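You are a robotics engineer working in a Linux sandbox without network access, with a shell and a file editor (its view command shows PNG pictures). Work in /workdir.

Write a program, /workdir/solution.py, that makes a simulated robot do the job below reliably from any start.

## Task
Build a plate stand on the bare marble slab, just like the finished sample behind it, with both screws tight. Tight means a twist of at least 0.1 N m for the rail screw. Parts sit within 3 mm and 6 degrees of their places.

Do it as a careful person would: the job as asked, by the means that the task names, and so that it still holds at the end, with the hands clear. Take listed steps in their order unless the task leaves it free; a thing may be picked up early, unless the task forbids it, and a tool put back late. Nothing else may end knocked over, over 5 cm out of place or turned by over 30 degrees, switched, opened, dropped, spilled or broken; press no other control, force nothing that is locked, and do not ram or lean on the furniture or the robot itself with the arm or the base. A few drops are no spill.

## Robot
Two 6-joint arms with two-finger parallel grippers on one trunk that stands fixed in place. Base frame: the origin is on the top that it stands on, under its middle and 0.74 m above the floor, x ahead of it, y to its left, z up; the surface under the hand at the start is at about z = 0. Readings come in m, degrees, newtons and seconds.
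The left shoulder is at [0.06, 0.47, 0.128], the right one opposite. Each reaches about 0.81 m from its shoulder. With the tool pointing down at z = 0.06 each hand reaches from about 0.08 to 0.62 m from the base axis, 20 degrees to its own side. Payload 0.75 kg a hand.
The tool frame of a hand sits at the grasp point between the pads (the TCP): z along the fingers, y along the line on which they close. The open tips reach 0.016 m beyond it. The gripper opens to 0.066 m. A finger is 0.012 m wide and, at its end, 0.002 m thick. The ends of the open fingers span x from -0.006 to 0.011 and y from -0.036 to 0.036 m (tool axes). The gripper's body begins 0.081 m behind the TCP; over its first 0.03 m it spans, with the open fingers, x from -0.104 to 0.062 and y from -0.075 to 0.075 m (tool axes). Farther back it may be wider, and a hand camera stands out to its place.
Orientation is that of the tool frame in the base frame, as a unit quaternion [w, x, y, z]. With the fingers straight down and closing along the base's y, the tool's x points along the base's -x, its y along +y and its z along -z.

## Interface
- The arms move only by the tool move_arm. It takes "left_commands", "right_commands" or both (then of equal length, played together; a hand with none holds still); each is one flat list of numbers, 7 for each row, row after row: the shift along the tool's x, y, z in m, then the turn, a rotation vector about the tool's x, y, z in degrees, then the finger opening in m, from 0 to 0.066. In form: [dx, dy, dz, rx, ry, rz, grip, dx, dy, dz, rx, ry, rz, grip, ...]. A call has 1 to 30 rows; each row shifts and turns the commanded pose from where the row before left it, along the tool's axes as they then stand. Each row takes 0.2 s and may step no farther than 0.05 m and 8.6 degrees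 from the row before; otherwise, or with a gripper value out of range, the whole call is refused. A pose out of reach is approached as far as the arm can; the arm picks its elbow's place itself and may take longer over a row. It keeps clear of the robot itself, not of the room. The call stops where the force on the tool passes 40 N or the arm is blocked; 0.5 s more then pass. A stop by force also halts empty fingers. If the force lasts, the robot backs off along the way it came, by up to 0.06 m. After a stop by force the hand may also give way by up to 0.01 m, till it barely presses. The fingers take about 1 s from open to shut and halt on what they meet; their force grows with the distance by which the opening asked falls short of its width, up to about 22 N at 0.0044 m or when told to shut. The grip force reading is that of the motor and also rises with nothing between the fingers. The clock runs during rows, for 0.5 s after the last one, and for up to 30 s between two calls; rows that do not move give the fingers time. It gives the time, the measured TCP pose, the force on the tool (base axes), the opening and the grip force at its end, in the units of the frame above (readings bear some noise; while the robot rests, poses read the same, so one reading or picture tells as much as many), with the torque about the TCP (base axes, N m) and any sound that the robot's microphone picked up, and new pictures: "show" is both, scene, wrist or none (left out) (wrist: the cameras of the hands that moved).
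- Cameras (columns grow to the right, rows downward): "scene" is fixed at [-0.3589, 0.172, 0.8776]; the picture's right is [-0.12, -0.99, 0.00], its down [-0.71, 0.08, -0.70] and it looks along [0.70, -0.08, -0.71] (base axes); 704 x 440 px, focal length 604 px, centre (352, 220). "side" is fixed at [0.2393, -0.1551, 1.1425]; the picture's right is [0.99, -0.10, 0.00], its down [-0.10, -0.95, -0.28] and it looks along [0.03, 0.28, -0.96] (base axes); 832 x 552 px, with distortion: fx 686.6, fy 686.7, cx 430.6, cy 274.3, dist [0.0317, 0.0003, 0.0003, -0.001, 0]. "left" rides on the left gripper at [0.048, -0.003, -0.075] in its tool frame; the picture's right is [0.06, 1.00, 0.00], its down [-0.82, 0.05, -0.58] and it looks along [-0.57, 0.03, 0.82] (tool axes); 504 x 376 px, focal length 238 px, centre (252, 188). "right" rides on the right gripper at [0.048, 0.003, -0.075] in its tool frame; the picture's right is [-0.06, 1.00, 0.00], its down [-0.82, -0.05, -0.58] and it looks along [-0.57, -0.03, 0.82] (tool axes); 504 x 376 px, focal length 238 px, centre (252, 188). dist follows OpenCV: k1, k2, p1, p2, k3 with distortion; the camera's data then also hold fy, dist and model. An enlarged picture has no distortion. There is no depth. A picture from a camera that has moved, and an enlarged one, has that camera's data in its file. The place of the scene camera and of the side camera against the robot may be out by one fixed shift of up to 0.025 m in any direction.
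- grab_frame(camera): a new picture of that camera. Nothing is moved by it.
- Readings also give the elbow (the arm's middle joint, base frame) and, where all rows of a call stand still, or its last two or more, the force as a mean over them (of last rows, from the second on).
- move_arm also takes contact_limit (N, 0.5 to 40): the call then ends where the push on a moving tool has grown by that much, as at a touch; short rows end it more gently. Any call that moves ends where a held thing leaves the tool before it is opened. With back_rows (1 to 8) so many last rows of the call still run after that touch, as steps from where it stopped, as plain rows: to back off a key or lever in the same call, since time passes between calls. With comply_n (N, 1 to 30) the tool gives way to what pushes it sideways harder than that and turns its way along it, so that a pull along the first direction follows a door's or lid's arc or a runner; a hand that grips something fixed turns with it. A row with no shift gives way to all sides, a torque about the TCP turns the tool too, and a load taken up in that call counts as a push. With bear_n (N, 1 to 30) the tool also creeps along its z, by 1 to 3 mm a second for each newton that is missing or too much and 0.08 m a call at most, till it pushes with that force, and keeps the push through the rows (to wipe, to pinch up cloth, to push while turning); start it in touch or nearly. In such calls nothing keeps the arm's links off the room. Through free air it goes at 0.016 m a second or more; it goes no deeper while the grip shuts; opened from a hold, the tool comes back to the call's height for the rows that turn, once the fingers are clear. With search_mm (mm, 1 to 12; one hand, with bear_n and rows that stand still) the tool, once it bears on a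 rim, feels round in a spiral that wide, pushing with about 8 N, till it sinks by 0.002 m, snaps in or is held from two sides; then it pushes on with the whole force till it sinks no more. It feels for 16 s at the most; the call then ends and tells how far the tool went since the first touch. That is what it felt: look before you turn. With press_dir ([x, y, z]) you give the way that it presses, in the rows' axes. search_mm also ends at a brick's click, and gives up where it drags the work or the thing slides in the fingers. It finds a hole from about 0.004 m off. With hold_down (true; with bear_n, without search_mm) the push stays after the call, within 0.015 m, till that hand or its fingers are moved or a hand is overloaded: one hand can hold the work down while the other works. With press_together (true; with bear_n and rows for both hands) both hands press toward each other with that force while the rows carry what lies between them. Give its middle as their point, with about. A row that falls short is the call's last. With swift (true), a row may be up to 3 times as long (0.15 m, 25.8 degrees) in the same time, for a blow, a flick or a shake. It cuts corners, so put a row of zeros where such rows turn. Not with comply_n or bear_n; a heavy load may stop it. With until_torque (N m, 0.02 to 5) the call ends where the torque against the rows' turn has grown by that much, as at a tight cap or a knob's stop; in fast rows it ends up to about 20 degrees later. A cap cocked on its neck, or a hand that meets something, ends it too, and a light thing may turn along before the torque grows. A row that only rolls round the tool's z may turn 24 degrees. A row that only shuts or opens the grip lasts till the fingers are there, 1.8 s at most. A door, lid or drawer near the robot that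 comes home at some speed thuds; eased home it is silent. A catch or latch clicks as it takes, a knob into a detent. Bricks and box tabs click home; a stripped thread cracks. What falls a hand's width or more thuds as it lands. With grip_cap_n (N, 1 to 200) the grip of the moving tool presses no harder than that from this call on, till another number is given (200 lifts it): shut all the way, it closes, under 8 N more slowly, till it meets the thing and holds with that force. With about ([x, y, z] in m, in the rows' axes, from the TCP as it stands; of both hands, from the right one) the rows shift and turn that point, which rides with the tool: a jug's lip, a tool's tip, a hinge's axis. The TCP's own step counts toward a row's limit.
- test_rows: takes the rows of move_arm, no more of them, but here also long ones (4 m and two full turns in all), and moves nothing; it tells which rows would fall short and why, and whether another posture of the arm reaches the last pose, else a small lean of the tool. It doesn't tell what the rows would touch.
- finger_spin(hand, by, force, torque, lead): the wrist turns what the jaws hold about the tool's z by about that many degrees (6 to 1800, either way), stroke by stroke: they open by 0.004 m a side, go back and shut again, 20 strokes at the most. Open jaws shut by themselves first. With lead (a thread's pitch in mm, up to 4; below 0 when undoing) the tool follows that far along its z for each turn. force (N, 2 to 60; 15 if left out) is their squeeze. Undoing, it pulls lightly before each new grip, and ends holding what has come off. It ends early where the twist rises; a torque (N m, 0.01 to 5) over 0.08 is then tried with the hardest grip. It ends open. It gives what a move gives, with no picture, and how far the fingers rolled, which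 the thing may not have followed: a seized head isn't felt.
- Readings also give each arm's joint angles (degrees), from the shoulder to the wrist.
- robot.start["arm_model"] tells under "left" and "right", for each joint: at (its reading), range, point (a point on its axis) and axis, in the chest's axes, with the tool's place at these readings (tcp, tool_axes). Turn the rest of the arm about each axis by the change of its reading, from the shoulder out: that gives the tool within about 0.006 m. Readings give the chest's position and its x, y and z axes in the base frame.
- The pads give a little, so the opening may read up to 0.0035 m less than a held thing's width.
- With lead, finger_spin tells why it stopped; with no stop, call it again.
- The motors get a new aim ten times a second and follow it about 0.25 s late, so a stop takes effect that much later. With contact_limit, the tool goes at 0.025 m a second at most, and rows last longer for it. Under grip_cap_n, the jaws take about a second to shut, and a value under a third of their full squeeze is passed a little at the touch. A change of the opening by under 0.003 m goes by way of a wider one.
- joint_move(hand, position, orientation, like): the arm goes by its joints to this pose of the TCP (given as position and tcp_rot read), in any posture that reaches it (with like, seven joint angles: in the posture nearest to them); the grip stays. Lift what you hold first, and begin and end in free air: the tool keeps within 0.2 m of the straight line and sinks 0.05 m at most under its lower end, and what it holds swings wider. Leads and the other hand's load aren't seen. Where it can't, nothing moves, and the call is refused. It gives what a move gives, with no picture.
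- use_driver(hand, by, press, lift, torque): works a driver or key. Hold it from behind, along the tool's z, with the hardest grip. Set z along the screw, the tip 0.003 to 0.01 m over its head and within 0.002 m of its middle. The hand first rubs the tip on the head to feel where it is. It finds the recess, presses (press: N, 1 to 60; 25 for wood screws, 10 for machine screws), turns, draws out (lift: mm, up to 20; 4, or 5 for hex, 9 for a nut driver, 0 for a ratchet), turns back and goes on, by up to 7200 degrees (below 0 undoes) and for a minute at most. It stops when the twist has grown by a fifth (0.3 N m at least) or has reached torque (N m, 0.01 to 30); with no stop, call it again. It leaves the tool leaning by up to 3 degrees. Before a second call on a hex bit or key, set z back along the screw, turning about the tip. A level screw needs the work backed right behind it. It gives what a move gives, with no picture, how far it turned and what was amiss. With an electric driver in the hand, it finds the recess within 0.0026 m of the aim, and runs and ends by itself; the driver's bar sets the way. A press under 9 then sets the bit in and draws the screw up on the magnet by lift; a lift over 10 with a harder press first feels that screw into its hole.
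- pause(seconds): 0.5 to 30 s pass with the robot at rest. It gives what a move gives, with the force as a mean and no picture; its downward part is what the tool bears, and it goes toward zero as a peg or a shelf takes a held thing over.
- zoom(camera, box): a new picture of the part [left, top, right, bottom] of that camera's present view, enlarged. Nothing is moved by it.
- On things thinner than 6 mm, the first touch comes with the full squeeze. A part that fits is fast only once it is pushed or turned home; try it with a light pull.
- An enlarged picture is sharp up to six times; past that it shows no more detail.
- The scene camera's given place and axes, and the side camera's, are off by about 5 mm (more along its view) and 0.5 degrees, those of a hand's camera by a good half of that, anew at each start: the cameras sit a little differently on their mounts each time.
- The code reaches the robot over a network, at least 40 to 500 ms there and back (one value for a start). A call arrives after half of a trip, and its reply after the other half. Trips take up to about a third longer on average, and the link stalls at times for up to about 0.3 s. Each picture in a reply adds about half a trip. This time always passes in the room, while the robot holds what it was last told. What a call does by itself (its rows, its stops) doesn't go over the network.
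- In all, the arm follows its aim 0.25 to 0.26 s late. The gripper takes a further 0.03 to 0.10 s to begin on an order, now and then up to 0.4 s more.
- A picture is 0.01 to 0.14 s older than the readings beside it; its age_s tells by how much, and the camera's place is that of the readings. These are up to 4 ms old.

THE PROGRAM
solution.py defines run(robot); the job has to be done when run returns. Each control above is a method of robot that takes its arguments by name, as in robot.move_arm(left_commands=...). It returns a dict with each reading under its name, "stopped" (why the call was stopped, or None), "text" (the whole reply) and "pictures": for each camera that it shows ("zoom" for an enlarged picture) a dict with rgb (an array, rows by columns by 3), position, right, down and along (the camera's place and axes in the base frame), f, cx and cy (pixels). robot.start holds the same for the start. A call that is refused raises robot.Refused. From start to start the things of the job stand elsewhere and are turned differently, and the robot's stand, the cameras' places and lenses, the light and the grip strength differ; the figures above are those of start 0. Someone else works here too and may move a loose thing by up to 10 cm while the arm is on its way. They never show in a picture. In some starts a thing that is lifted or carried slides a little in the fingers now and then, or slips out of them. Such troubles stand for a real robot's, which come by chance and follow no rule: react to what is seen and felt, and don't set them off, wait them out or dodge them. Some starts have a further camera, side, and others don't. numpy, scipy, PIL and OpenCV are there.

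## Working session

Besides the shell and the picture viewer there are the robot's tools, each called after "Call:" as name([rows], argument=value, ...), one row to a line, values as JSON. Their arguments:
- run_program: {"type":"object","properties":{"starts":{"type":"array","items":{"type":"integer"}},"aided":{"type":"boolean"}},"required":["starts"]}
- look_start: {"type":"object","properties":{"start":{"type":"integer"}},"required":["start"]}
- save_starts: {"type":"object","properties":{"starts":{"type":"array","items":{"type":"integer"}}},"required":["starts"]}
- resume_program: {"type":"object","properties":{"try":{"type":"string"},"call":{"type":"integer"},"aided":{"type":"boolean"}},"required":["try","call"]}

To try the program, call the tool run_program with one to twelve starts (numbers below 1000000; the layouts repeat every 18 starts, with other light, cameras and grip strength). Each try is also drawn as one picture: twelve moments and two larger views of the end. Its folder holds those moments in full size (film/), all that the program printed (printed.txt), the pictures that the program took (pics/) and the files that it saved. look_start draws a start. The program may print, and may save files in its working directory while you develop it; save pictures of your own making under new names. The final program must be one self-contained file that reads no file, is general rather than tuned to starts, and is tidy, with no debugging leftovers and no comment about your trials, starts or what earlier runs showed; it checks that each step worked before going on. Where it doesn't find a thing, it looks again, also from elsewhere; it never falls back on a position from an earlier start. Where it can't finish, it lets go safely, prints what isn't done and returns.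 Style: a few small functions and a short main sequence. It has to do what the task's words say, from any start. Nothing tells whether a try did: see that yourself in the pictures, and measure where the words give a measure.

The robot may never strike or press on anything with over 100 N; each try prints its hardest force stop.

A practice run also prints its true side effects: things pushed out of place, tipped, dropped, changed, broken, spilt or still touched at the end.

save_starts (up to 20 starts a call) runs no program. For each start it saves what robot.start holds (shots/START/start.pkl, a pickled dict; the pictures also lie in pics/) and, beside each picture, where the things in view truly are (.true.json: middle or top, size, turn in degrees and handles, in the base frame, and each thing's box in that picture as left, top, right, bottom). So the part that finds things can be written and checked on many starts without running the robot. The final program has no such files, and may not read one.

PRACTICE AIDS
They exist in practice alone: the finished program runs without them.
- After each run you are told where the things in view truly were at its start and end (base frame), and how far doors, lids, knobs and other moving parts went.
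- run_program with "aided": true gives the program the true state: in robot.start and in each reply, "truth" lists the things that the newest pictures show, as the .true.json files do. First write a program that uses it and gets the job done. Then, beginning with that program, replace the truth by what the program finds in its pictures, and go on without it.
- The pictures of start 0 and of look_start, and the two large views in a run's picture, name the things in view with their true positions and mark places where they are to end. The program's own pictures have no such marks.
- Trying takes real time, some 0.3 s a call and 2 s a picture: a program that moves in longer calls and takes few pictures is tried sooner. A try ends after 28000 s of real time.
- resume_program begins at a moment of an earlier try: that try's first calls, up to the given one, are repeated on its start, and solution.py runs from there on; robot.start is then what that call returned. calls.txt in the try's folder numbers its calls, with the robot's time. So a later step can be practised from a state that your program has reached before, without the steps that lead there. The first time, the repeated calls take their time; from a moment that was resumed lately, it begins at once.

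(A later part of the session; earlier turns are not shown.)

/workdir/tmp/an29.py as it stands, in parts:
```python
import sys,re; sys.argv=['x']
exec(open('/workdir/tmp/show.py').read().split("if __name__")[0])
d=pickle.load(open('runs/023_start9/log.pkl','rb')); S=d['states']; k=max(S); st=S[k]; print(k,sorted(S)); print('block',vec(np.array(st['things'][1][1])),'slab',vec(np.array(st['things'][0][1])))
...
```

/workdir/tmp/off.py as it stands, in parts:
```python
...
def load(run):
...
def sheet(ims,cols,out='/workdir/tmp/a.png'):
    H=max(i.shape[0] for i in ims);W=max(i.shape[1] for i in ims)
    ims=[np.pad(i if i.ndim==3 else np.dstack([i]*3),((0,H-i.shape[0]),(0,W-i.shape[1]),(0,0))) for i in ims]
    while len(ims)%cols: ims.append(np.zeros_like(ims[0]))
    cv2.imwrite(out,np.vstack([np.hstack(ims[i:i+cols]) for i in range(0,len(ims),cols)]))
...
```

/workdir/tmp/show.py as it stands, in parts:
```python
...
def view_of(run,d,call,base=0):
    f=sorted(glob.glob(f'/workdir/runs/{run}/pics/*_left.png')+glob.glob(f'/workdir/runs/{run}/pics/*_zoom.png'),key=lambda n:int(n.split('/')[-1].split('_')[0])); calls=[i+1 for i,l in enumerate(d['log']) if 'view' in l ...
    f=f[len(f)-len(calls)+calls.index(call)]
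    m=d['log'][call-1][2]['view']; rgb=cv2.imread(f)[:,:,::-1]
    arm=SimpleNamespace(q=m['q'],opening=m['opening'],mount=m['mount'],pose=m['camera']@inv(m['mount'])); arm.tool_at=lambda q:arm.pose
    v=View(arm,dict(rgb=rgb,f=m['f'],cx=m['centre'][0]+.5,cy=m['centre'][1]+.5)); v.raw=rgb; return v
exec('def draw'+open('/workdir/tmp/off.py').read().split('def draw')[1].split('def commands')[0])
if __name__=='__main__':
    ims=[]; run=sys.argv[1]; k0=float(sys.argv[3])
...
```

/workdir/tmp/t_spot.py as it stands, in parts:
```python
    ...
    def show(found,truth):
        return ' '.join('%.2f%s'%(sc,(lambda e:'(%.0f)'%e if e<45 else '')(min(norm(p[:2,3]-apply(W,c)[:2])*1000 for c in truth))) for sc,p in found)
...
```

Call:
run_program(starts=[6,9,7], aided=true)

```text
start 6: the program ran to its end; ended at 1507 s after 777 calls; force stops 0; side effects: none; picture: runs/044_start6/film.png
truly, at the start (base frame, m): beech rail middle [0.236, 0.393, 0.01], turned 64.0 degrees; short peg middle [0.415, 0.39, 0.039], turned 65.0 degrees; short peg middle [0.399, 0.358, 0.039], turned 65.0 degrees; short peg middle [0.384, 0.325, 0.039], turned 65.0 degrees; short peg middle [0.369, 0.293, 0.039], turned 65.0 degrees; short peg middle [0.354, 0.26, 0.039], turned 65.0 degrees; beech rail middle [0.539, 0.296, 0.01], turned -85.0 degrees; long peg middle [0.458, 0.37, 0.059], turned 65.0 degrees; long peg middle [0.443, 0.337, 0.059], turned 65.0 degrees; long peg middle [0.428, 0.305, 0.059], turned 65.0 degrees; long peg middle [0.412, 0.272, 0.059], turned 65.0 degrees; long peg middle [0.397, 0.24, 0.059], turned 65.0 degrees; cutlery beaker middle [0.483, 0.119, 0.043], turned -61.0 degrees; rail screw middle [0.337, 0.224, 0.022], turned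 65.0 degrees; rail screw middle [0.38, 0.203, 0.022], turned 65.0 degrees; filter bowl middle [0.36, -0.428, 0.08], turned -90.0 degrees
truly, at the end (base frame, m): beech rail middle [0.311, 0.029, 0.028], turned -91.0 degrees; short peg middle [0.31, -0.047, 0.056], turned -48.0 degrees; short peg middle [0.31, -0.009, 0.055], turned -44.0 degrees; short peg middle [0.311, 0.029, 0.055], turned -44.0 degrees; short peg middle [0.312, 0.067, 0.055], turned 91.0 degrees; short peg middle [0.312, 0.105, 0.055], turned 41.0 degrees; beech rail middle [0.395, 0.028, 0.028], turned -91.0 degrees; long peg middle [0.393, -0.047, 0.076], turned 108.0 degrees; long peg middle [0.394, -0.01, 0.076], turned -64.0 degrees; long peg middle [0.395, 0.029, 0.075], turned 91.0 degrees; long peg middle [0.395, 0.067, 0.075], turned 91.0 degrees; long peg middle [0.396, 0.104, 0.075], turned 29.0 degrees; cutlery beaker middle [0.351, -0.122, 0.061], turned -75.0 degrees; rail screw middle [0.312, 0.133, 0.026], turned -19.0 degrees; rail screw middle [0.396, 0.132, 0.026], turned -141.0 degrees; filter bowl middle [0.36, -0.428, 0.08], turned -90.0 degrees
That did not work: stopped in row 8 (left hand): the held thing left the tool; the commanded pose is now the measured one
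That did not work: stopped in row 12 (left hand): the held thing left the tool; the commanded pose is now the measured one
b12 r4 r1 s1 !258 w0 s1 !362 w0 + !422 T + !448 T p5 p5 p1 p5 p1 p2 p5 p4 p2 p5 | 777 calls 2133 s

start 9: the program ran to its end; ended at 1645 s after 845 calls; force stops 0; side effects: none; picture: runs/044_start9/film.png
truly, at the start (base frame, m): beech rail middle [0.312, 0.397, 0.01], turned -97.0 degrees; short peg middle [0.075, 0.361, 0.039], turned 91.0 degrees; short peg middle [0.075, 0.325, 0.039], turned 91.0 degrees; short peg middle [0.075, 0.289, 0.039], turned 91.0 degrees; short peg middle [0.076, 0.253, 0.039], turned 91.0 degrees; short peg middle [0.076, 0.217, 0.039], turned 91.0 degrees; beech rail middle [0.402, 0.431, 0.01], turned -92.0 degrees; long peg middle [0.123, 0.361, 0.059], turned 91.0 degrees; long peg middle [0.123, 0.325, 0.059], turned 91.0 degrees; long peg middle [0.123, 0.289, 0.059], turned 91.0 degrees; long peg middle [0.124, 0.253, 0.059], turned 91.0 degrees; long peg middle [0.124, 0.217, 0.059], turned 91.0 degrees; cutlery beaker middle [0.389, 0.232, 0.043], turned -122.0 degrees; rail screw middle [0.077, 0.177, 0.022], turned 91.0 degrees; rail screw middle [0.125, 0.177, 0.022], turned 91.0 degrees; filter bowl middle [0.26, -0.482, 0.08], turned 13.0 degrees
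truly, at the end (base frame, m): beech rail middle [0.208, 0.08, 0.028], turned -90.0 degrees; short peg middle [0.074, 0.363, 0.039], turned 91.0 degrees; short peg middle [0.075, 0.327, 0.039], turned 91.0 degrees; short peg middle [0.075, 0.291, 0.039], turned 91.0 degrees; short peg middle [0.076, 0.255, 0.039], turned 91.0 degrees; short peg middle [0.076, 0.219, 0.039], turned 91.0 degrees; beech rail middle [0.293, 0.079, 0.028], turned -90.0 degrees; long peg middle [0.122, 0.364, 0.059], turned 91.0 degrees; long peg middle [0.123, 0.328, 0.059], turned 91.0 degrees; long peg middle [0.123, 0.292, 0.059], turned 91.0 degrees; long peg middle [0.124, 0.256, 0.059], turned 91.0 degrees; long peg middle [0.124, 0.22, 0.059], turned 91.0 degrees; cutlery beaker middle [0.251, -0.072, 0.061], turned -166.0 degrees; rail screw middle [0.209, 0.184, 0.026], turned 24.0 degrees; rail screw middle [0.293, 0.184, 0.026], turned -112.0 degrees; filter bowl middle [0.26, -0.482, 0.08], turned 13.0 degrees
That did not work: the rail does not go into its place
That did not work: stopped in row 7 (left hand): the held thing left the tool; the commanded pose is now the measured one
That did not work: stopped in row 9 (left hand): the held thing left the tool; the commanded pose is now the measured one
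That did not work: the screwdriver has slid far in the fingers
That did not work: the screwdriver has slid far in the fingers
That did not work: the screwdriver has slid far in the fingers
That did not work: the screwdriver has slid far in the fingers
That did not work: the tip of the screwdriver is not seen
That did not work: the screwdriver has slid far in the fingers
Stopped (giving up). Not done: placing a peg, placing a peg, placing a peg, placing a peg, placing a peg, placing a peg, placing a peg, placing a peg, placing a peg, placing a peg, tightening a screw, tightening a screw
b1 r5 !202 r1 s1 !307 w0 s1 !415 w0 !487 !551 !614 !678 + !768 !831 | 845 calls 2390 s

start 7: the program ran to its end; ended at 998 s after 558 calls; force stops 0; side effects: none; picture: runs/044_start7/film.png
truly, at the start (base frame, m): beech rail middle [0.524, 0.302, 0.01], turned 107.0 degrees; short peg middle [0.266, 0.426, 0.039], turned 88.0 degrees; short peg middle [0.265, 0.39, 0.039], turned 88.0 degrees; short peg middle [0.263, 0.354, 0.039], turned 88.0 degrees; short peg middle [0.262, 0.318, 0.039], turned 88.0 degrees; short peg middle [0.26, 0.282, 0.039], turned 88.0 degrees; beech rail middle [0.404, 0.311, 0.01], turned -83.0 degrees; long peg middle [0.314, 0.424, 0.059], turned 88.0 degrees; long peg middle [0.313, 0.388, 0.059], turned 88.0 degrees; long peg middle [0.311, 0.353, 0.059], turned 88.0 degrees; long peg middle [0.31, 0.317, 0.059], turned 88.0 degrees; long peg middle [0.308, 0.281, 0.059], turned 88.0 degrees; cutlery beaker middle [0.545, 0.123, 0.043], turned 69.0 degrees; rail screw middle [0.259, 0.243, 0.022], turned 88.0 degrees; rail screw middle [0.307, 0.241, 0.022], turned 88.0 degrees; bare marble slab middle [0.35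, 0.0, 0.016], turned -90.0 degrees
truly, at the end (base frame, m): beech rail middle [0.393, 0.03, 0.028], turned 90.0 degrees; short peg middle [0.266, 0.427, 0.039], turned 87.0 degrees; short peg middle [0.264, 0.391, 0.039], turned 87.0 degrees; short peg middle [0.263, 0.355, 0.039], turned 87.0 degrees; short peg middle [0.261, 0.319, 0.039], turned 87.0 degrees; short peg middle [0.26, 0.283, 0.039], turned 87.0 degrees; beech rail middle [0.309, 0.031, 0.028], turned -91.0 degrees; long peg middle [0.314, 0.425, 0.059], turned 87.0 degrees; long peg middle [0.312, 0.389, 0.059], turned 87.0 degrees; long peg middle [0.311, 0.353, 0.059], turned 87.0 degrees; long peg middle [0.309, 0.317, 0.059], turned 87.0 degrees; long peg middle [0.308, 0.281, 0.059], turned 87.0 degrees; cutlery beaker middle [0.35, -0.121, 0.061], turned 38.0 degrees; rail screw middle [0.309, 0.134, 0.026], turned -3.0 degrees; rail screw middle [0.393, 0.134, 0.026], turned -170.0 degrees; peg block middle [0.286, 0.336, 0.011], turned -93.0 degrees
That did not work: stopped in row 8 (left hand): the held thing left the tool; the commanded pose is now the measured one
That did not work: the tip of the screwdriver is not seen
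That did not work: the screwdriver is not where it was
That did not work: not found: screwdriver
That did not work: not found: screwdriver
That did not work: not found: screwdriver
That did not work: not found: screwdriver
Stopped (giving up). Not done: placing a peg, placing a peg, placing a peg, placing a peg, placing a peg, placing a peg, placing a peg, placing a peg, placing a peg, placing a peg, tightening a screw, tightening a screw
b1 r1 r1 s1 !194 w0 s1 w10 + !387 !409 !417 !451 !485 !519 !553 | 558 calls 1242 s
```

```bash
cd /workdir; sed -n '/=== run_down/,/=== mount peg/p' runs/044_start6/trace.txt | cut -c1-170 | grep -v "zoom 2" | head -150
```

```text
195 === run_down
197    refit slab 146 0.88 [ 0.4  0.5 -0.   0.1 -0.  -0.2]
197    sight rail 191 0.81 [ 0.7  0.   0.2 -0.  -0.  -0.2] true [394.  30.] z[18. 38.] tilt 0 yaw -90.0
199    refit rail 44 0.92 [-0.1 -0.5  0.4  0.   0.  -0. ]
203    touch -0.4 aside -15.0 miss [ 1.4 -0.6  0. ] true [393. 134.] z[16. 48.] tilt 0 yaw -88.0
207    touch 9.7 aside 0 miss [ 0.6 -0.1  0. ] true [393. 134.] z[16. 48.] tilt 0 yaw -88.0
213      twirled [0.7 0.2 0.1] q5 -134 Mz 0.03 Fz 1.6 op 9.7
218      twirled [ 0.4  0.2 -0.6] q5 -134 Mz 0.05 Fz -0.5 op 9.7
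223      twirled [ 0.3  0.3 -0.2] q5 -133 Mz 0.02 Fz 0.0 op 9.7
228      twirled [ 1.4  0.1 -0.1] q5 -134 Mz 0.05 Fz -3.7 op 9.7
233      twirled [ 1.6  0.2 -0.6] q5 -134 Mz 0.03 Fz -3.4 op 9.5
238      twirled [1.6 0.2 0.4] q5 -134 Mz -0.01 Fz 0.3 op 9.7
243      twirled [1.4 0.4 1. ] q5 -133 Mz 0.04 Fz -3.6 op 9.7
248      twirled [1.5 0.1 1. ] q5 -134 Mz 0.07 Fz 1.2 op 9.7
253      twirled [0.3 0.1 1.1] q5 -133 Mz 0.01 Fz 3.3 op 9.7
258    ! move_arm stopped in row 8 (left hand): the held thing left the tool; the commanded pose is now the measured one F [0.6, -0.9, -0.3]
258 TROUBLE in follow : stopped in row 8 (left hand): the held thing left the tool; the commanded pose is now the measured one
262 === run_down
264    refit slab 146 0.87 [ 0.9  0.   0.1  0.   0.  -0.4]
264    sight rail 191 0.81 [ 0.2  0.1  0.3  0.   0.1 -0.4] true [394.  29.] z[18. 38.] tilt 0 yaw -91.0
267    refit rail 43 0.90 [ 0.1 -0.3  0.2  0.   0.   0.1]
271    touch -0.6 aside -15.0 miss [ 0.6 -0.2  0. ] true [395. 133.] z[10. 42.] tilt 0 yaw -135.0
277    touch 3.9 aside 0 miss [0.2 1.3 0. ] true [395. 133.] z[10. 42.] tilt 0 yaw -135.0
279 === mount screw 4
280    grip [0] spin 45 q [ 41.9  11.5 111.1  -0.2  57.4 -27.7]
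284    refit block 189 0.84 [-0.9  0.2  0.9 -0.1  0.2 -0.4]
289    holding op 9.7 31.2
293    refit rail 133 0.85 [0.3 0.1 0.1 0.  0.  0.1]
294    in hand True 24 0.62 [ 0.9 -1.5  0.1 -2.4 -1.5 -0. ] [ 2.5  0.9 40.1] true [313. 134.] z[59. 92.] tilt 2 yaw 45.0
295      to [ 0. -0. 27.] at [ 2.2 -0.  29.1] F [-3.6, 6.3, -1.8] op 9.7
296      to [ 0. -0. 17.] at [-0.4 -2.6 18.6] F [1.3, -2.7, 3.1] op 9.7
297      to [-0. -0. 11.] at [ 0.1 -2.  11.7] F [0.7, -3.1, 3.6] op 9.7
298      to [ 0. -0.  5.] at [ 0.5 -1.8  6. ] F [0.0, -1.9, 3.8] op 9.7
299      to [ 0. -0. -1.] at [ 0.2 -1.5  0.6] F [-0.8, -0.1, 8.2] op 9.7
299    lower True 0.6
304    refit rail 183 0.84 [-0.1  0.2  0.   0.   0.   0. ]
304    sight screw 23 0.62 [ 0.  -0.2 -0.7 -0.   0.2 -0. ] true [311. 134.] z[16. 48.] tilt 0 yaw 46.0
304 === run_down
306    refit slab 158 0.86 [-0.1 -0.1  0.3  0.  -0.  -0.2]
306    sight rail 201 0.85 [-0.1  0.3  0.2 -0.   0.1  0.1] true [310.  30.] z[18. 38.] tilt 0 yaw -91.0
308    refit rail 45 0.92 [-0.2 -0.3  0.4  0.   0.  -0.1]
312    touch -0.5 aside -15.0 miss [-0.1 -0.4  0. ] true [311. 134.] z[16. 48.] tilt 0 yaw 46.0
316    touch 9.7 aside 0 miss [0.3 0.4 0. ] true [311. 134.] z[16. 48.] tilt 0 yaw 46.0
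322      twirled [-1.3  0.5 -1.6] q5 -134 Mz -0.02 Fz -2.1 op 9.7
327      twirled [-0.9  0.4 -1.5] q5 -134 Mz 0.01 Fz 0.6 op 9.7
332      twirled [-0.2  0.2 -0.8] q5 -134 Mz -0.01 Fz 0.3 op 9.7
337      twirled [0.1 0.  0.3] q5 -134 Mz 0.03 Fz -1.4 op 9.5
342      twirled [-1.2  0.4 -0.5] q5 -134 Mz 0.05 Fz -1.6 op 9.5
347      twirled [-0.3  0.2  0.2] q5 -134 Mz -0.01 Fz 3.3 op 9.5
352      twirled [0.  0.2 1.1] q5 -134 Mz 0.04 Fz -1.1 op 9.7
357      twirled [-0.4  0.1  1.2] q5 -134 Mz 0.08 Fz 0.1 op 9.7
362    ! move_arm stopped in row 12 (left hand): the held thing left the tool; the commanded pose is now the measured one F [0.8, -0.8, 1.8]
362 TROUBLE in follow : stopped in row 12 (left hand): the held thing left the tool; the commanded pose is now the measured one
366 === run_down
368    refit slab 164 0.89 [ 0.6 -0.4  0.2  0.  -0.1  0.1]
368    sight rail 192 0.81 [ 0.2 -0.1  0.1 -0.1  0.2 -0.4] true [311.  29.] z[18. 38.] tilt 0 yaw -91.0
370    refit rail 41 0.82 [-0.1 -0.4  0.4  0.   0.   0.1]
374    touch -0.6 aside -15.0 miss [-0.6  0.5  0. ] true [311. 133.] z[10. 42.] tilt 0 yaw -16.0
380    touch 3.9 aside 0 miss [-0.1  0.1  0. ] true [311. 133.] z[10. 42.] tilt 0 yaw -16.0
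382 === take_driver
387 survey screwdriver [501.3 -34.1  -2.5]
388    grip [0] spin 0 q [ 39.1  57.6  46.3  43.   55.  -72.2]
391    refit screwdriver 148 0.64 [-0.3  1.1  0.   0.1 -0.   0.2]
393    refit screwdriver 97 0.49 [-0.  -0.9  0.6 -0.1  0.  -0.2]
398    holding op 32.7 31.2
398 === swing_upright
404 === drive
409    tip scores ['1.41', '0.30']
409    tip [ -2.8   7.  167.4] true [231.  80.] z[ 50. 258.] tilt 85 yaw -23.0
412    refit rail 52 0.80 [-0.  -0.2 -0.1 -0.  -0.   0. ]
416    touch -0.1 aside -15.0 miss [ 0.4 -2.1  0. ] true [395. 132.] z[10. 42.] tilt 0 yaw -135.0
417    gauged [ -2.7   7.  167.3]
420    touch 2.5 aside 0 miss [-0.1 -1.5  0. ] true [395. 132.] z[10. 42.] tilt 0 yaw -135.0
421      push tip [-0.7 -1.7 -0.5] z 40.2 q5 136 Mz 0.03 op 31.4
422    ! move_arm stopped in row 11 (left hand): the torque grew by the amount asked; the commanded pose is now the measured one F [0.0, 0.0, -1.1]
422 TROUBLE in follow : stopped in row 11 (left hand): the torque grew by the amount asked; the commanded pose is now the measured one
423      push tip [-2.1 -0.4 -1.5] z 39.1 q5 81 Mz 0.06 op 31.4
424      push tip [-2.1 -0.6 -1.6] z 39.1 q5 80 Mz 0.38 op 31.4
426 === drive
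431    tip scores ['1.42', '0.26']
431    tip [ -2.7   6.  167.3] true [232.  79.] z[ 48. 255.] tilt 85 yaw -29.0
435    refit rail 61 0.95 [ 0.2 -0.  -0.1 -0.   0.  -0. ]
439    touch -0.0 aside -15.0 miss [-1.2 -1.3  0. ] true [311. 133.] z[10. 42.] tilt 0 yaw -16.0
440    gauged [ -2.7   6.  167.3]
446    touch 1.8 aside 0 miss [-0.5 -3.1  0. ] true [311. 133.] z[10. 42.] tilt 0 yaw -16.0
447      push tip [-0.8 -3.1 -0. ] z 39.6 q5 135 Mz 0.0 op 31.4
448    ! move_arm stopped in row 6 (left hand): the torque grew by the amount asked; the commanded pose is now the measured one F [-1.2, 1.9, -1.4]
448 TROUBLE in follow : stopped in row 6 (left hand): the torque grew by the amount asked; the commanded pose is now the measured one
449      push tip [-1.4 -0.4 -0.7] z 39.0 q5 118 Mz 0.29 op 31.4
451 === put_back
451    rest [-0.   0.4  0.   0.  -0.   4. ] slid 0.4
466 survey screwdriver [500.8 -33.8   0.2]
466 === mount peg 5
```

```bash
cd /workdir; sed -n '/=== take_driver/,$p' runs/044_start7/trace.txt | cut -c1-170 | grep -v "zoom 2" | head -50; echo; sed -n '/=== take_driver/,$p' runs/044_start9/trace.txt | cut -c1-170 | grep -v "zoom 2" | head -90
```

```text
320 === take_driver
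325 survey screwdriver [488.3 -88.4  -1.1]
326    grip [0] spin 10 q [ 45.9  60.2  41.2  34.   45.7 -52.1]
329    refit screwdriver 158 0.67 [-0.4  1.4  0.1  0.1 -0.  -0.2]
331    refit screwdriver 108 0.54 [ 0.2  1.3  0.9 -0.1  0.   0. ]
336    holding op 31.9 29.0
336    rest [-0.1  9.2  0.  -0.   0.   4. ] slid -2.8
346 survey screwdriver [488.6 -80.9  -2.3]
347    grip [0] spin 5 q [ 44.2  61.9  37.7  37.2  51.6 -59.2]
350    refit screwdriver 151 0.65 [-0.4  0.9 -0.1 -0.  -0.  -0.2]
352    refit screwdriver 103 0.52 [ 0.4  0.1  0.4  0.1  0.  -0. ]
357    holding op 33.0 29.2
357 === swing_upright
363 === drive
368    tip scores ['1.33', '0.22']
368    tip [ -2.3   7.8 167.1] true [231.  80.] z[ 49. 256.] tilt 85 yaw -16.0
371    refit rail 56 0.86 [ 0.4  0.  -0.2 -0.   0.  -0. ]
375    touch -0.7 aside -15.0 miss [ 1.6 -1.7  0. ] true [393. 134.] z[10. 42.] tilt 0 yaw -143.0
376    gauged [ -2.1   7.7 166.4]
385    touch 2.4 aside 0 miss [-0.4  0.   0. ] true [393. 134.] z[10. 42.] tilt 0 yaw -143.0
386      push tip [-0.5 -0.3 -0.3] z 40.0 q5 137 Mz -0.03 op 32.3
387    ! move_arm stopped in row 29 (left hand): the held thing left the tool; the commanded pose is now the measured one F [-5.4, 5.7, -4.4]
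387 TROUBLE in follow : stopped in row 29 (left hand): the held thing left the tool; the commanded pose is now the measured one
388      push tip [-2.8  0.1 -3.6] z 36.6 q5 -44 Mz 0.04 op 0.0
389      push tip [-1.6  0.3 -3.4] z 36.8 q5 -48 Mz 0.0 op 0.0
390      push tip [-1.  -0.3 -3.3] z 36.9 q5 -52 Mz 0.01 op 0.0
391      push tip [-1.5 -0.3 -3.3] z 36.9 q5 -56 Mz 0.03 op 0.0
392      push tip [-0.3 -0.9 -3.4] z 36.9 q5 -60 Mz 0.01 op 0.0
399    tip scores ['0.17', '0.16']
404    tip scores ['0.25', '0.14']
409    tip scores ['0.13', '0.13']
409 TROUBLE in find_tip : the tip of the screwdriver is not seen
413 === take_driver
414    grip [0] spin 5 q [ 44.1  61.8  37.7  37.3  51.9 -59.4]
417 TROUBLE in refit : the screwdriver is not where it was
421 === take_driver
451 TROUBLE in survey : not found: screwdriver
455 === take_driver
485 TROUBLE in survey : not found: screwdriver
489 === take_driver
519 TROUBLE in survey : not found: screwdriver
523 === take_driver
553 TROUBLE in survey : not found: screwdriver

435 === take_driver
440 survey screwdriver [404.6 134.4  13.2]
441    grip [1] spin 0 q [ 35.1  21.3 110.3  49.3  30.2 -81.3]
444    refit screwdriver 176 0.70 [ 0.6 -0.2 -0.   0.   0.  -0.1]
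446    refit screwdriver 143 0.64 [-0.  -0.2  0.2 -0.  -0.   0.1]
451    holding op 32.4 33.0
451 === swing_upright
457 === drive
462    tip scores ['0.44', '0.43']
467    tip scores ['0.43', '0.42']
472    tip scores ['3.11', '0.64']
472    tip [  2.5  -8.7 167.7] true [130. 192.] z[ 49. 257.] tilt 85 yaw -18.0
475    refit rail 55 0.89 [-0.2  0.  -0.1 -0.  -0.  -0.1]
486    touch -21.3 aside -15.0 miss [ 1.1 -1.7  0. ] true [293. 184.] z[10. 42.] tilt 0 yaw -112.0
487 TROUBLE in gauge : the screwdriver has slid far in the fingers
490 === put_back
490    rest [ -0.  -20.1   0.    0.   -0.   -0. ] slid -20.1
498 === take_driver
504 survey screwdriver [412.7 116.6  13.1]
505    grip [1] spin 0 q [ 36.4  23.7 106.   46.7  30.7 -77.3]
508    refit screwdriver 169 0.67 [ 0.5  0.5  0.1  0.   0.  -0.1]
510    refit screwdriver 147 0.67 [-0.3 -0.7  0.1  0.  -0.  -0.1]
515    holding op 32.7 32.6
515 === swing_upright
521 === drive
526    tip scores ['0.45', '0.44']
531    tip scores ['0.44', '0.43']
536    tip scores ['3.08', '0.70']
536    tip [  1.8  -9.5 167.6] true [131. 192.] z[ 47. 255.] tilt 85 yaw -19.0
539    refit rail 56 0.90 [ 0.1 -0.  -0.  -0.   0.   0. ]
550    touch -21.3 aside -15.0 miss [-0.  -0.2  0. ] true [293. 184.] z[10. 42.] tilt 0 yaw -112.0
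551 TROUBLE in gauge : the screwdriver has slid far in the fingers
554 === put_back
554    rest [ -0.  -20.3   0.    0.   -0.   -0. ] slid -20.3
562 === take_driver
567 survey screwdriver [411.1 116.4  12.9]
568    grip [1] spin 0 q [ 36.5  23.6 106.2  46.9  30.8 -77.6]
571    refit screwdriver 184 0.73 [ 0.2 -0.2  0.3 -0.   0.  -0.1]
573    refit screwdriver 136 0.61 [-0.1 -0.3  0.1  0.  -0.   0.1]
578    holding op 32.7 32.8
578 === swing_upright
584 === drive
589    tip scores ['0.46', '0.46']
594    tip scores ['0.47', '0.44']
599    tip scores ['3.08', '0.66']
599    tip [  3.   -9.8 166.5] true [132. 192.] z[ 48. 256.] tilt 85 yaw -13.0
602    refit rail 53 0.85 [ 0.   0.1 -0.1 -0.   0.  -0.1]
613    touch -21.4 aside -15.0 miss [-0.7  0.3  0. ] true [293. 184.] z[10. 42.] tilt 0 yaw -112.0
614 TROUBLE in gauge : the screwdriver has slid far in the fingers
617 === put_back
617    rest [ -0.  -21.4   0.    0.   -0.   -0. ] slid -21.4
625 === take_driver
631 survey screwdriver [411.8 117.3  13.9]
632    grip [1] spin 0 q [ 36.6  23.4 106.6  46.8  30.1 -76.7]
635    refit screwdriver 170 0.67 [ 0.5 -0.4  0.3  0.   0.  -0.1]
637    refit screwdriver 145 0.65 [-0.1 -0.2  0.3 -0.  -0.  -0.1]
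642    holding op 32.4 33.0
642 === swing_upright
648 === drive
653    tip scores ['0.47', '0.43']
658    tip scores ['0.45', '0.42']
663    tip scores ['2.96', '0.60']
663    tip [  2.7  -9.  166.9] true [131. 191.] z[ 49. 256.] tilt 85 yaw -17.0
666    refit rail 53 0.85 [ 0.1 -0.2 -0.1 -0.   0.   0. ]
677    touch -21.2 aside -15.0 miss [ 0.8 -1.6  0. ] true [293. 184.] z[10. 42.] tilt 0 yaw -112.0
678 TROUBLE in gauge : the screwdriver has slid far in the fingers
681 === put_back
681    rest [  0.  -20.9   0.    0.   -0.   -0. ] slid -20.9
689 === take_driver
694 survey screwdriver [411.6 117.6  13.3]
695    grip [1] spin 0 q [ 36.5  23.5 106.5  46.9  30.5 -77.4]
698    refit screwdriver 173 0.68 [0.3 0.1 0.2 0.  0.  0. ]
700    refit screwdriver 138 0.62 [-0.1 -0.5  0.3 -0.1  0.  -0. ]
705    holding op 32.7 32.9
705 === swing_upright
711 === drive
716    tip scores ['0.44', '0.44']
721    tip scores ['0.44', '0.44']
726    tip scores ['2.96', '0.70']
726    tip [  3.   -9.5 168.6] true [131. 193.] z[ 50. 258.] tilt 85 yaw -13.0
730    refit rail 51 0.84 [-0.2  0.3 -0.1 -0.   0.  -0. ]
741    touch -21.3 aside -15.0 miss [1.2 0.1 0. ] true [293. 184.] z[10. 42.] tilt 0 yaw -112.0
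742    gauged [  6.7  -8.7 147.3]
748    touch 0.2 aside 0 miss [ 0.1 -0.3  0. ] true [293. 184.] z[10. 42.] tilt 0 yaw -112.0
749      push tip [ 0.2 -0.5  0.1] z 38.2 q5 139 Mz 0.06 op 31.2
751      push tip [ 2.6  6.2 -1.6] z 36.5 q5 -129 Mz 0.04 op 31.2
758    tip scores ['0.60', '0.60']
763    tip scores ['0.66', '0.58']
768    tip scores ['0.77', '0.60']
768 TROUBLE in find_tip : the tip of the screwdriver is not seen
```

```bash
cd /workdir; python3 - <<'E'
import pickle,numpy as np
d=pickle.load(open('/workdir/runs/044_start7/log.pkl','rb'))
for i in range(355,394):
    n,k,r=d['log'][i]; t=[t for t in r.get('truth',[]) if 'driver' in t['name']]
    print(i+1,n,r.get('clock'),r.get('left_opening'),r.get('left_gripper_force'),r.get('left_position'),r.get('left_ft_force'),r.get('left_wrist_torque'),[(x['centre'],x['tilt'],x['foot_top_z']) for x in t])
E
python3 tmp/show.py 044_start9 3 0.8 461 462 467 471 472 475
```

```text
356 move_arm 654.8 0.033 29.2 [0.4849, -0.074, 0.0177] [-5.6, 5.7, 1.5] [-0.09, -0.09, 0.06] [([0.484, -0.134, 0.015], 0, [0.0, 0.031])]
357 move_arm 656.9 0.033 29.2 [0.4846, -0.0746, 0.0419] [0.9, -1.2, -5.6] [-0.14, -0.07, 0.12] [([0.483, -0.135, 0.04], 1, [0.024, 0.056])]
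358 move_arm 658.4 0.033 28.9 [0.4753, -0.0637, 0.1114] [4.8, -4.4, -4.8] [-0.08, -0.18, 0.11] [([0.473, -0.124, 0.109], 1, [0.093, 0.126])]
359 move_arm 662.5 0.033 29.5 [0.2538, 0.0558, 0.2143] [5.4, -11.5, 0.8] [-0.23, -0.04, -0.03] [([0.288, 0.046, 0.168], 44, [0.085, 0.251])]
360 move_arm 664.0 0.033 28.9 [0.2538, 0.0556, 0.1441] [0.3, -0.9, 1.8] [0.21, 0.11, 0.01] [([0.288, 0.046, 0.098], 44, [0.015, 0.181])]
361 move_arm 665.7 0.033 28.9 [0.2781, 0.055, 0.143] [-4.2, 8.9, -3.8] [-0.21, -0.12, 0.05] [([0.312, 0.046, 0.097], 44, [0.014, 0.18])]
362 move_arm 668.8 0.0323 29.2 [0.3787, 0.0502, 0.1914] [-10.4, 11.8, -5.5] [-0.18, 0.04, 0.03] [([0.38, 0.05, 0.129], 85, [0.025, 0.233])]
363 move_arm 670.7 0.0323 28.9 [0.3662, 0.0536, 0.2205] [-0.2, 0.2, -4.7] [-0.2, -0.1, -0.03] [([0.368, 0.053, 0.158], 85, [0.054, 0.262])]
364 move_arm 671.9 0.0323 29.1 [0.3574, 0.0661, 0.2304] [10.9, -14.5, 5.9] [0.13, 0.19, -0.01] [([0.359, 0.065, 0.168], 85, [0.064, 0.272])]
365 move_arm 674.5 0.0323 28.7 [0.2307, 0.0858, 0.2313] [4.4, -9.9, 2.8] [0.26, 0.02, 0.01] [([0.231, 0.081, 0.169], 85, [0.065, 0.272])]
366 move_arm 675.8 0.0323 29.2 [0.2301, 0.0849, 0.2156] [1.1, -2.1, 3.0] [0.21, 0.03, 0.01] [([0.231, 0.08, 0.153], 85, [0.049, 0.257])]
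367 move_arm 676.7 0.0323 29.2 [0.2301, 0.0849, 0.2153] [0.9, -2.1, 2.7] [0.19, 0.06, 0.0] [([0.231, 0.08, 0.153], 85, [0.049, 0.256])]
368 zoom None None None None None None [([0.231, 0.08, 0.152], 85, [0.049, 0.256])]
369 move_arm 678.3 0.0323 29.2 [0.2297, 0.0856, 0.2297] [-3.6, 8.3, -4.6] [-0.16, -0.12, -0.01] [([0.23, 0.081, 0.167], 85, [0.063, 0.271])]
370 move_arm 683.3 0.0323 29.2 [0.4037, 0.1192, 0.2306] [-8.8, 8.5, -7.8] [-0.1, -0.19, 0.01] [([0.399, 0.12, 0.168], 85, [0.064, 0.272])]
371 move_arm 684.2 0.0323 28.9 [0.4039, 0.1191, 0.2307] [-9.3, 8.9, -6.8] [-0.1, -0.16, 0.02] [([0.399, 0.12, 0.168], 85, [0.064, 0.272])]
372 move_arm 686.0 0.0323 29.5 [0.4044, 0.1187, 0.2103] [11.7, -12.4, 4.0] [0.15, 0.14, 0.0] [([0.4, 0.119, 0.148], 85, [0.044, 0.251])]
373 move_arm 687.2 0.0323 29.1 [0.4044, 0.1185, 0.2076] [10.6, -12.2, 3.7] [0.16, 0.14, 0.02] [([0.4, 0.119, 0.145], 85, [0.041, 0.249])]
374 move_arm 688.5 0.0323 29.1 [0.4035, 0.1188, 0.2045] [11.4, -12.6, 3.8] [0.17, 0.16, 0.02] [([0.399, 0.119, 0.142], 85, [0.038, 0.245])]
375 move_arm 689.8 0.0323 28.9 [0.4037, 0.1186, 0.2031] [10.6, -10.3, 5.3] [0.23, 0.02, 0.02] [([0.399, 0.119, 0.14], 85, [0.037, 0.244])]
376 move_arm 691.1 0.0323 28.6 [0.4035, 0.118, 0.22] [-8.9, 9.1, -5.9] [-0.1, -0.19, 0.02] [([0.399, 0.119, 0.157], 85, [0.053, 0.261])]
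377 move_arm 692.5 0.0323 28.8 [0.4045, 0.1343, 0.2168] [11.7, -9.2, 4.4] [0.16, 0.13, 0.03] [([0.4, 0.135, 0.154], 85, [0.05, 0.258])]
378 move_arm 693.7 0.0323 29.0 [0.4046, 0.1339, 0.2102] [9.3, -10.7, 2.6] [0.14, 0.16, -0.05] [([0.4, 0.134, 0.147], 85, [0.044, 0.251])]
379 move_arm 695.0 0.0323 28.7 [0.4038, 0.1346, 0.2156] [-0.6, 0.5, -5.2] [-0.18, -0.15, -0.03] [([0.399, 0.135, 0.153], 85, [0.049, 0.257])]
380 move_arm 696.3 0.0323 28.9 [0.404, 0.1341, 0.2101] [10.7, -10.1, 3.9] [0.12, 0.19, 0.01] [([0.399, 0.135, 0.147], 85, [0.043, 0.251])]
381 move_arm 697.6 0.0323 29.0 [0.4032, 0.1343, 0.2163] [-8.0, 7.3, -5.6] [-0.12, -0.19, 0.01] [([0.398, 0.135, 0.153], 85, [0.049, 0.257])]
382 move_arm 698.9 0.0323 28.4 [0.4024, 0.1344, 0.2093] [11.4, -10.5, 3.1] [0.18, 0.09, 0.01] [([0.398, 0.135, 0.146], 85, [0.043, 0.25])]
383 move_arm 700.2 0.0323 28.9 [0.4039, 0.1343, 0.2147] [-7.9, 9.1, -5.5] [-0.19, -0.1, -0.03] [([0.399, 0.135, 0.152], 85, [0.048, 0.256])]
384 move_arm 701.7 0.0323 29.0 [0.4035, 0.1343, 0.2097] [10.1, -8.3, 1.9] [0.14, 0.04, 0.02] [([0.399, 0.135, 0.147], 85, [0.043, 0.251])]
385 move_arm 703.0 0.0323 29.4 [0.4021, 0.1352, 0.2055] [9.3, -8.9, 4.4] [0.27, 0.35, -0.01] [([0.398, 0.136, 0.143], 85, [0.039, 0.246])]
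386 move_arm 704.3 0.0323 29.1 [0.4031, 0.1342, 0.2052] [-6.4, 8.0, 0.2] [-0.14, -0.14, -0.03] [([0.398, 0.135, 0.142], 85, [0.038, 0.246])]
387 move_arm 711.9 0.0 22.8 [0.3874, 0.1394, 0.2014] [-5.4, 5.7, -4.4] [-0.12, -0.15, 0.02] [([0.389, 0.154, 0.139], 82, [0.035, 0.244])]
388 move_arm 713.2 0.0 23.3 [0.3866, 0.1387, 0.2021] [0.6, -0.8, 0.0] [0.04, 0.11, 0.04] [([0.378, 0.157, 0.138], 76, [0.034, 0.242])]
389 move_arm 714.5 0.0 22.7 [0.3875, 0.1393, 0.2021] [1.4, -1.3, 1.0] [0.1, 0.22, 0.0] [([0.378, 0.157, 0.138], 76, [0.034, 0.242])]
390 move_arm 715.8 0.0 22.6 [0.3879, 0.1393, 0.2022] [2.6, -4.0, 3.3] [0.13, 0.22, 0.01] [([0.378, 0.157, 0.138], 76, [0.034, 0.242])]
391 move_arm 717.1 0.0 22.9 [0.3879, 0.1396, 0.2022] [-3.9, 3.8, -3.1] [-0.15, -0.15, 0.03] [([0.378, 0.157, 0.138], 76, [0.034, 0.242])]
392 move_arm 718.4 0.0 22.5 [0.3891, 0.1398, 0.2022] [4.3, -3.9, 1.9] [0.01, 0.0, 0.01] [([0.378, 0.157, 0.138], 76, [0.034, 0.242])]
393 move_arm 719.9 0.0 22.8 [0.3892, 0.1398, 0.2181] [-4.5, 3.8, -4.6] [-0.11, -0.21, -0.01] [([0.378, 0.157, 0.138], 76, [0.034, 0.242])]
394 joint_move 720.8 0.0 22.8 [0.389, 0.1395, 0.2186] [1.3, -1.4, 0.3] [-0.04, 0.11, 0.0] [([0.378, 0.157, 0.138], 76, [0.034, 0.242])]
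```

View /workdir/tmp/a.png

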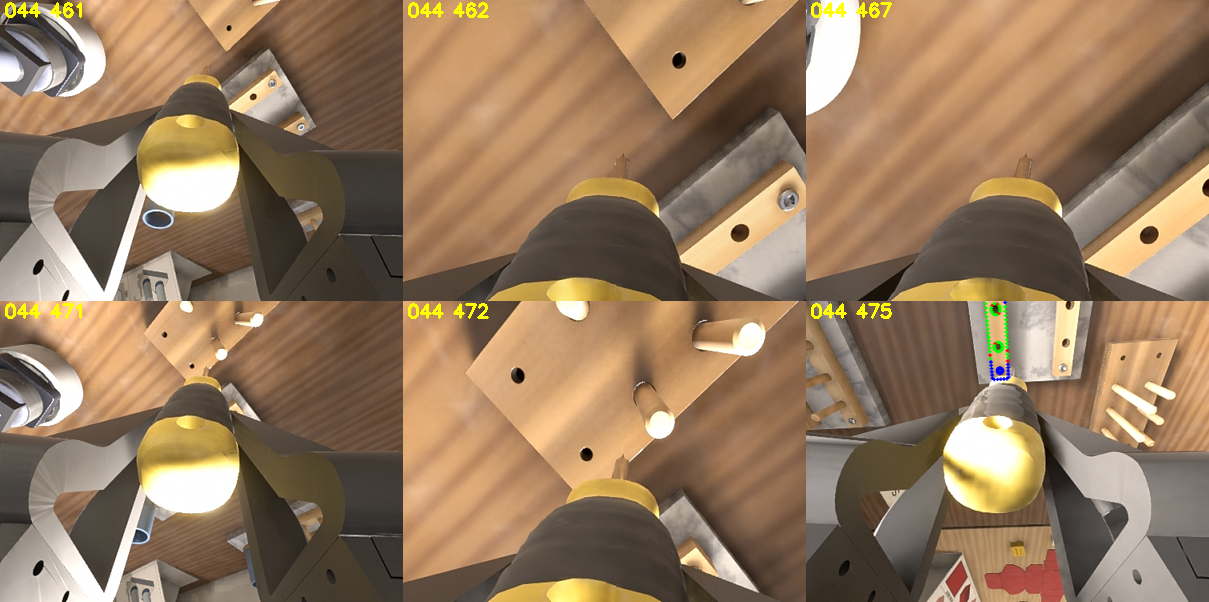

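View /workdir/runs/044_start7/film.png

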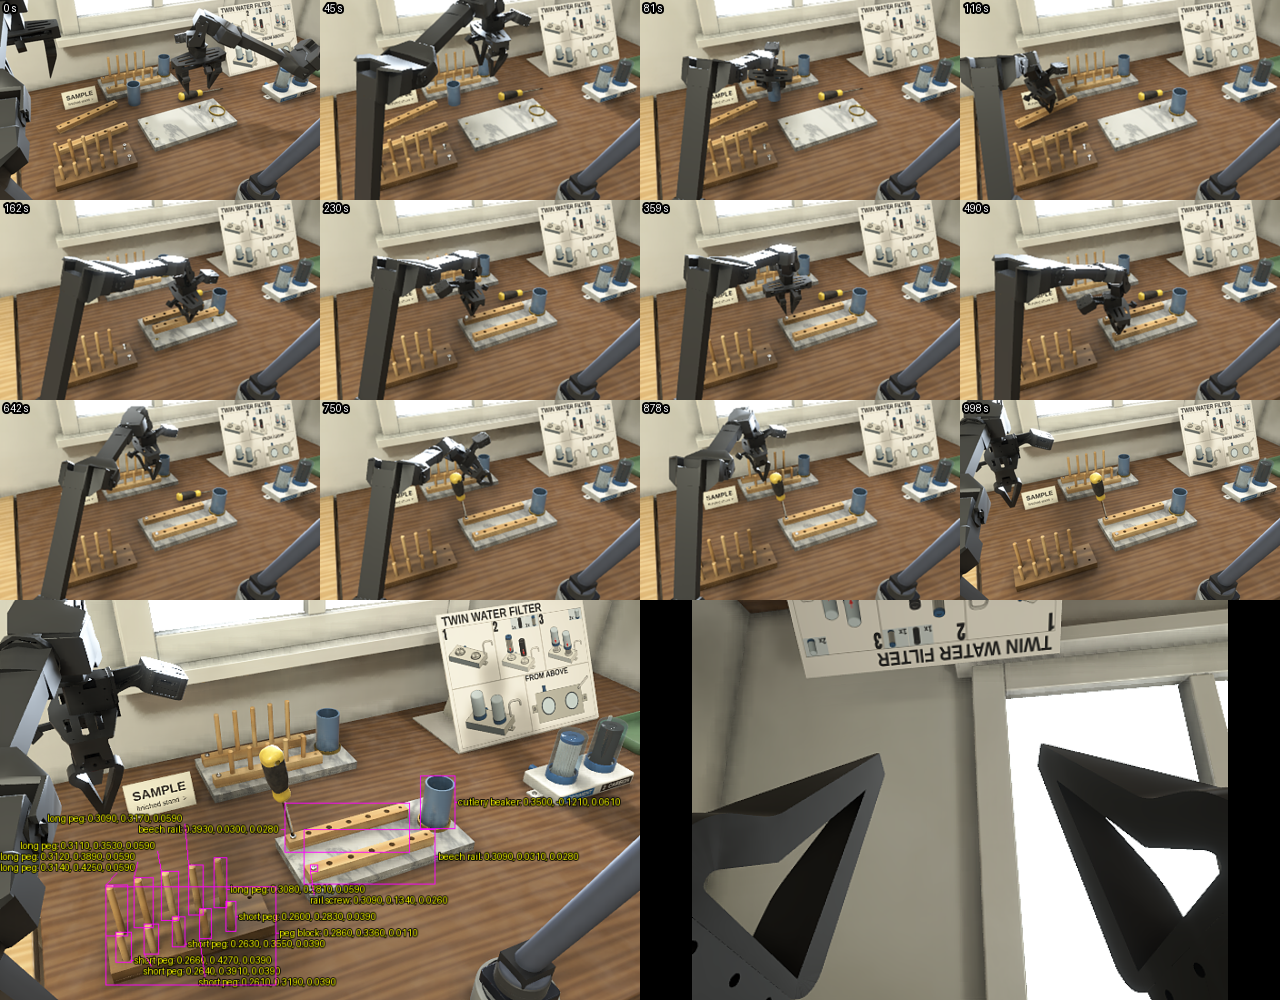

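```bash
cd /workdir; cat > tmp/tips.py <<'E'
import glob,pickle,re,sys,cv2,numpy as np
exec(open('/workdir/tmp/show.py').read().split("if __name__")[0])
def tip_views(pattern, most=3):
    for run in sorted(glob.glob('/workdir/runs/'+pattern)):
        tr=open(run+'/trace.txt').read(); hits=re.findall(r"(\d+)    tip scores \['(.*?)', '(.*?)'\]",tr)
        if not hits: continue
        d=pickle.load(open(run+'/log.pkl','rb')); name=run.split('/')[-1]
        for c,a,b in hits[:most]: yield name,int(c),a,b,d
if __name__=='__main__':
    ims=[]
    for pat,n in (('036_*',2),('044_start6',2),('044_start7',1),('044_start9',3),('033_*',2)):
        for name,c,a,b,d in tip_views(pat,n):
            v=view_of(name,d,c); im=np.ascontiguousarray(v.raw[128:268,182:322,::-1]); im=cv2.resize(im,None,fx=1.5,fy=1.5,interpolation=cv2.INTER_CUBIC)
            cv2.putText(im,'%s/%s %d %s'%(name[:3],name[9:],c,a),(2,12),0,.45,(0,255,255),1); ims.append(im)
    sheet(ims,6)
E
python3 tmp/tips.py
```

```text
(no output)
```

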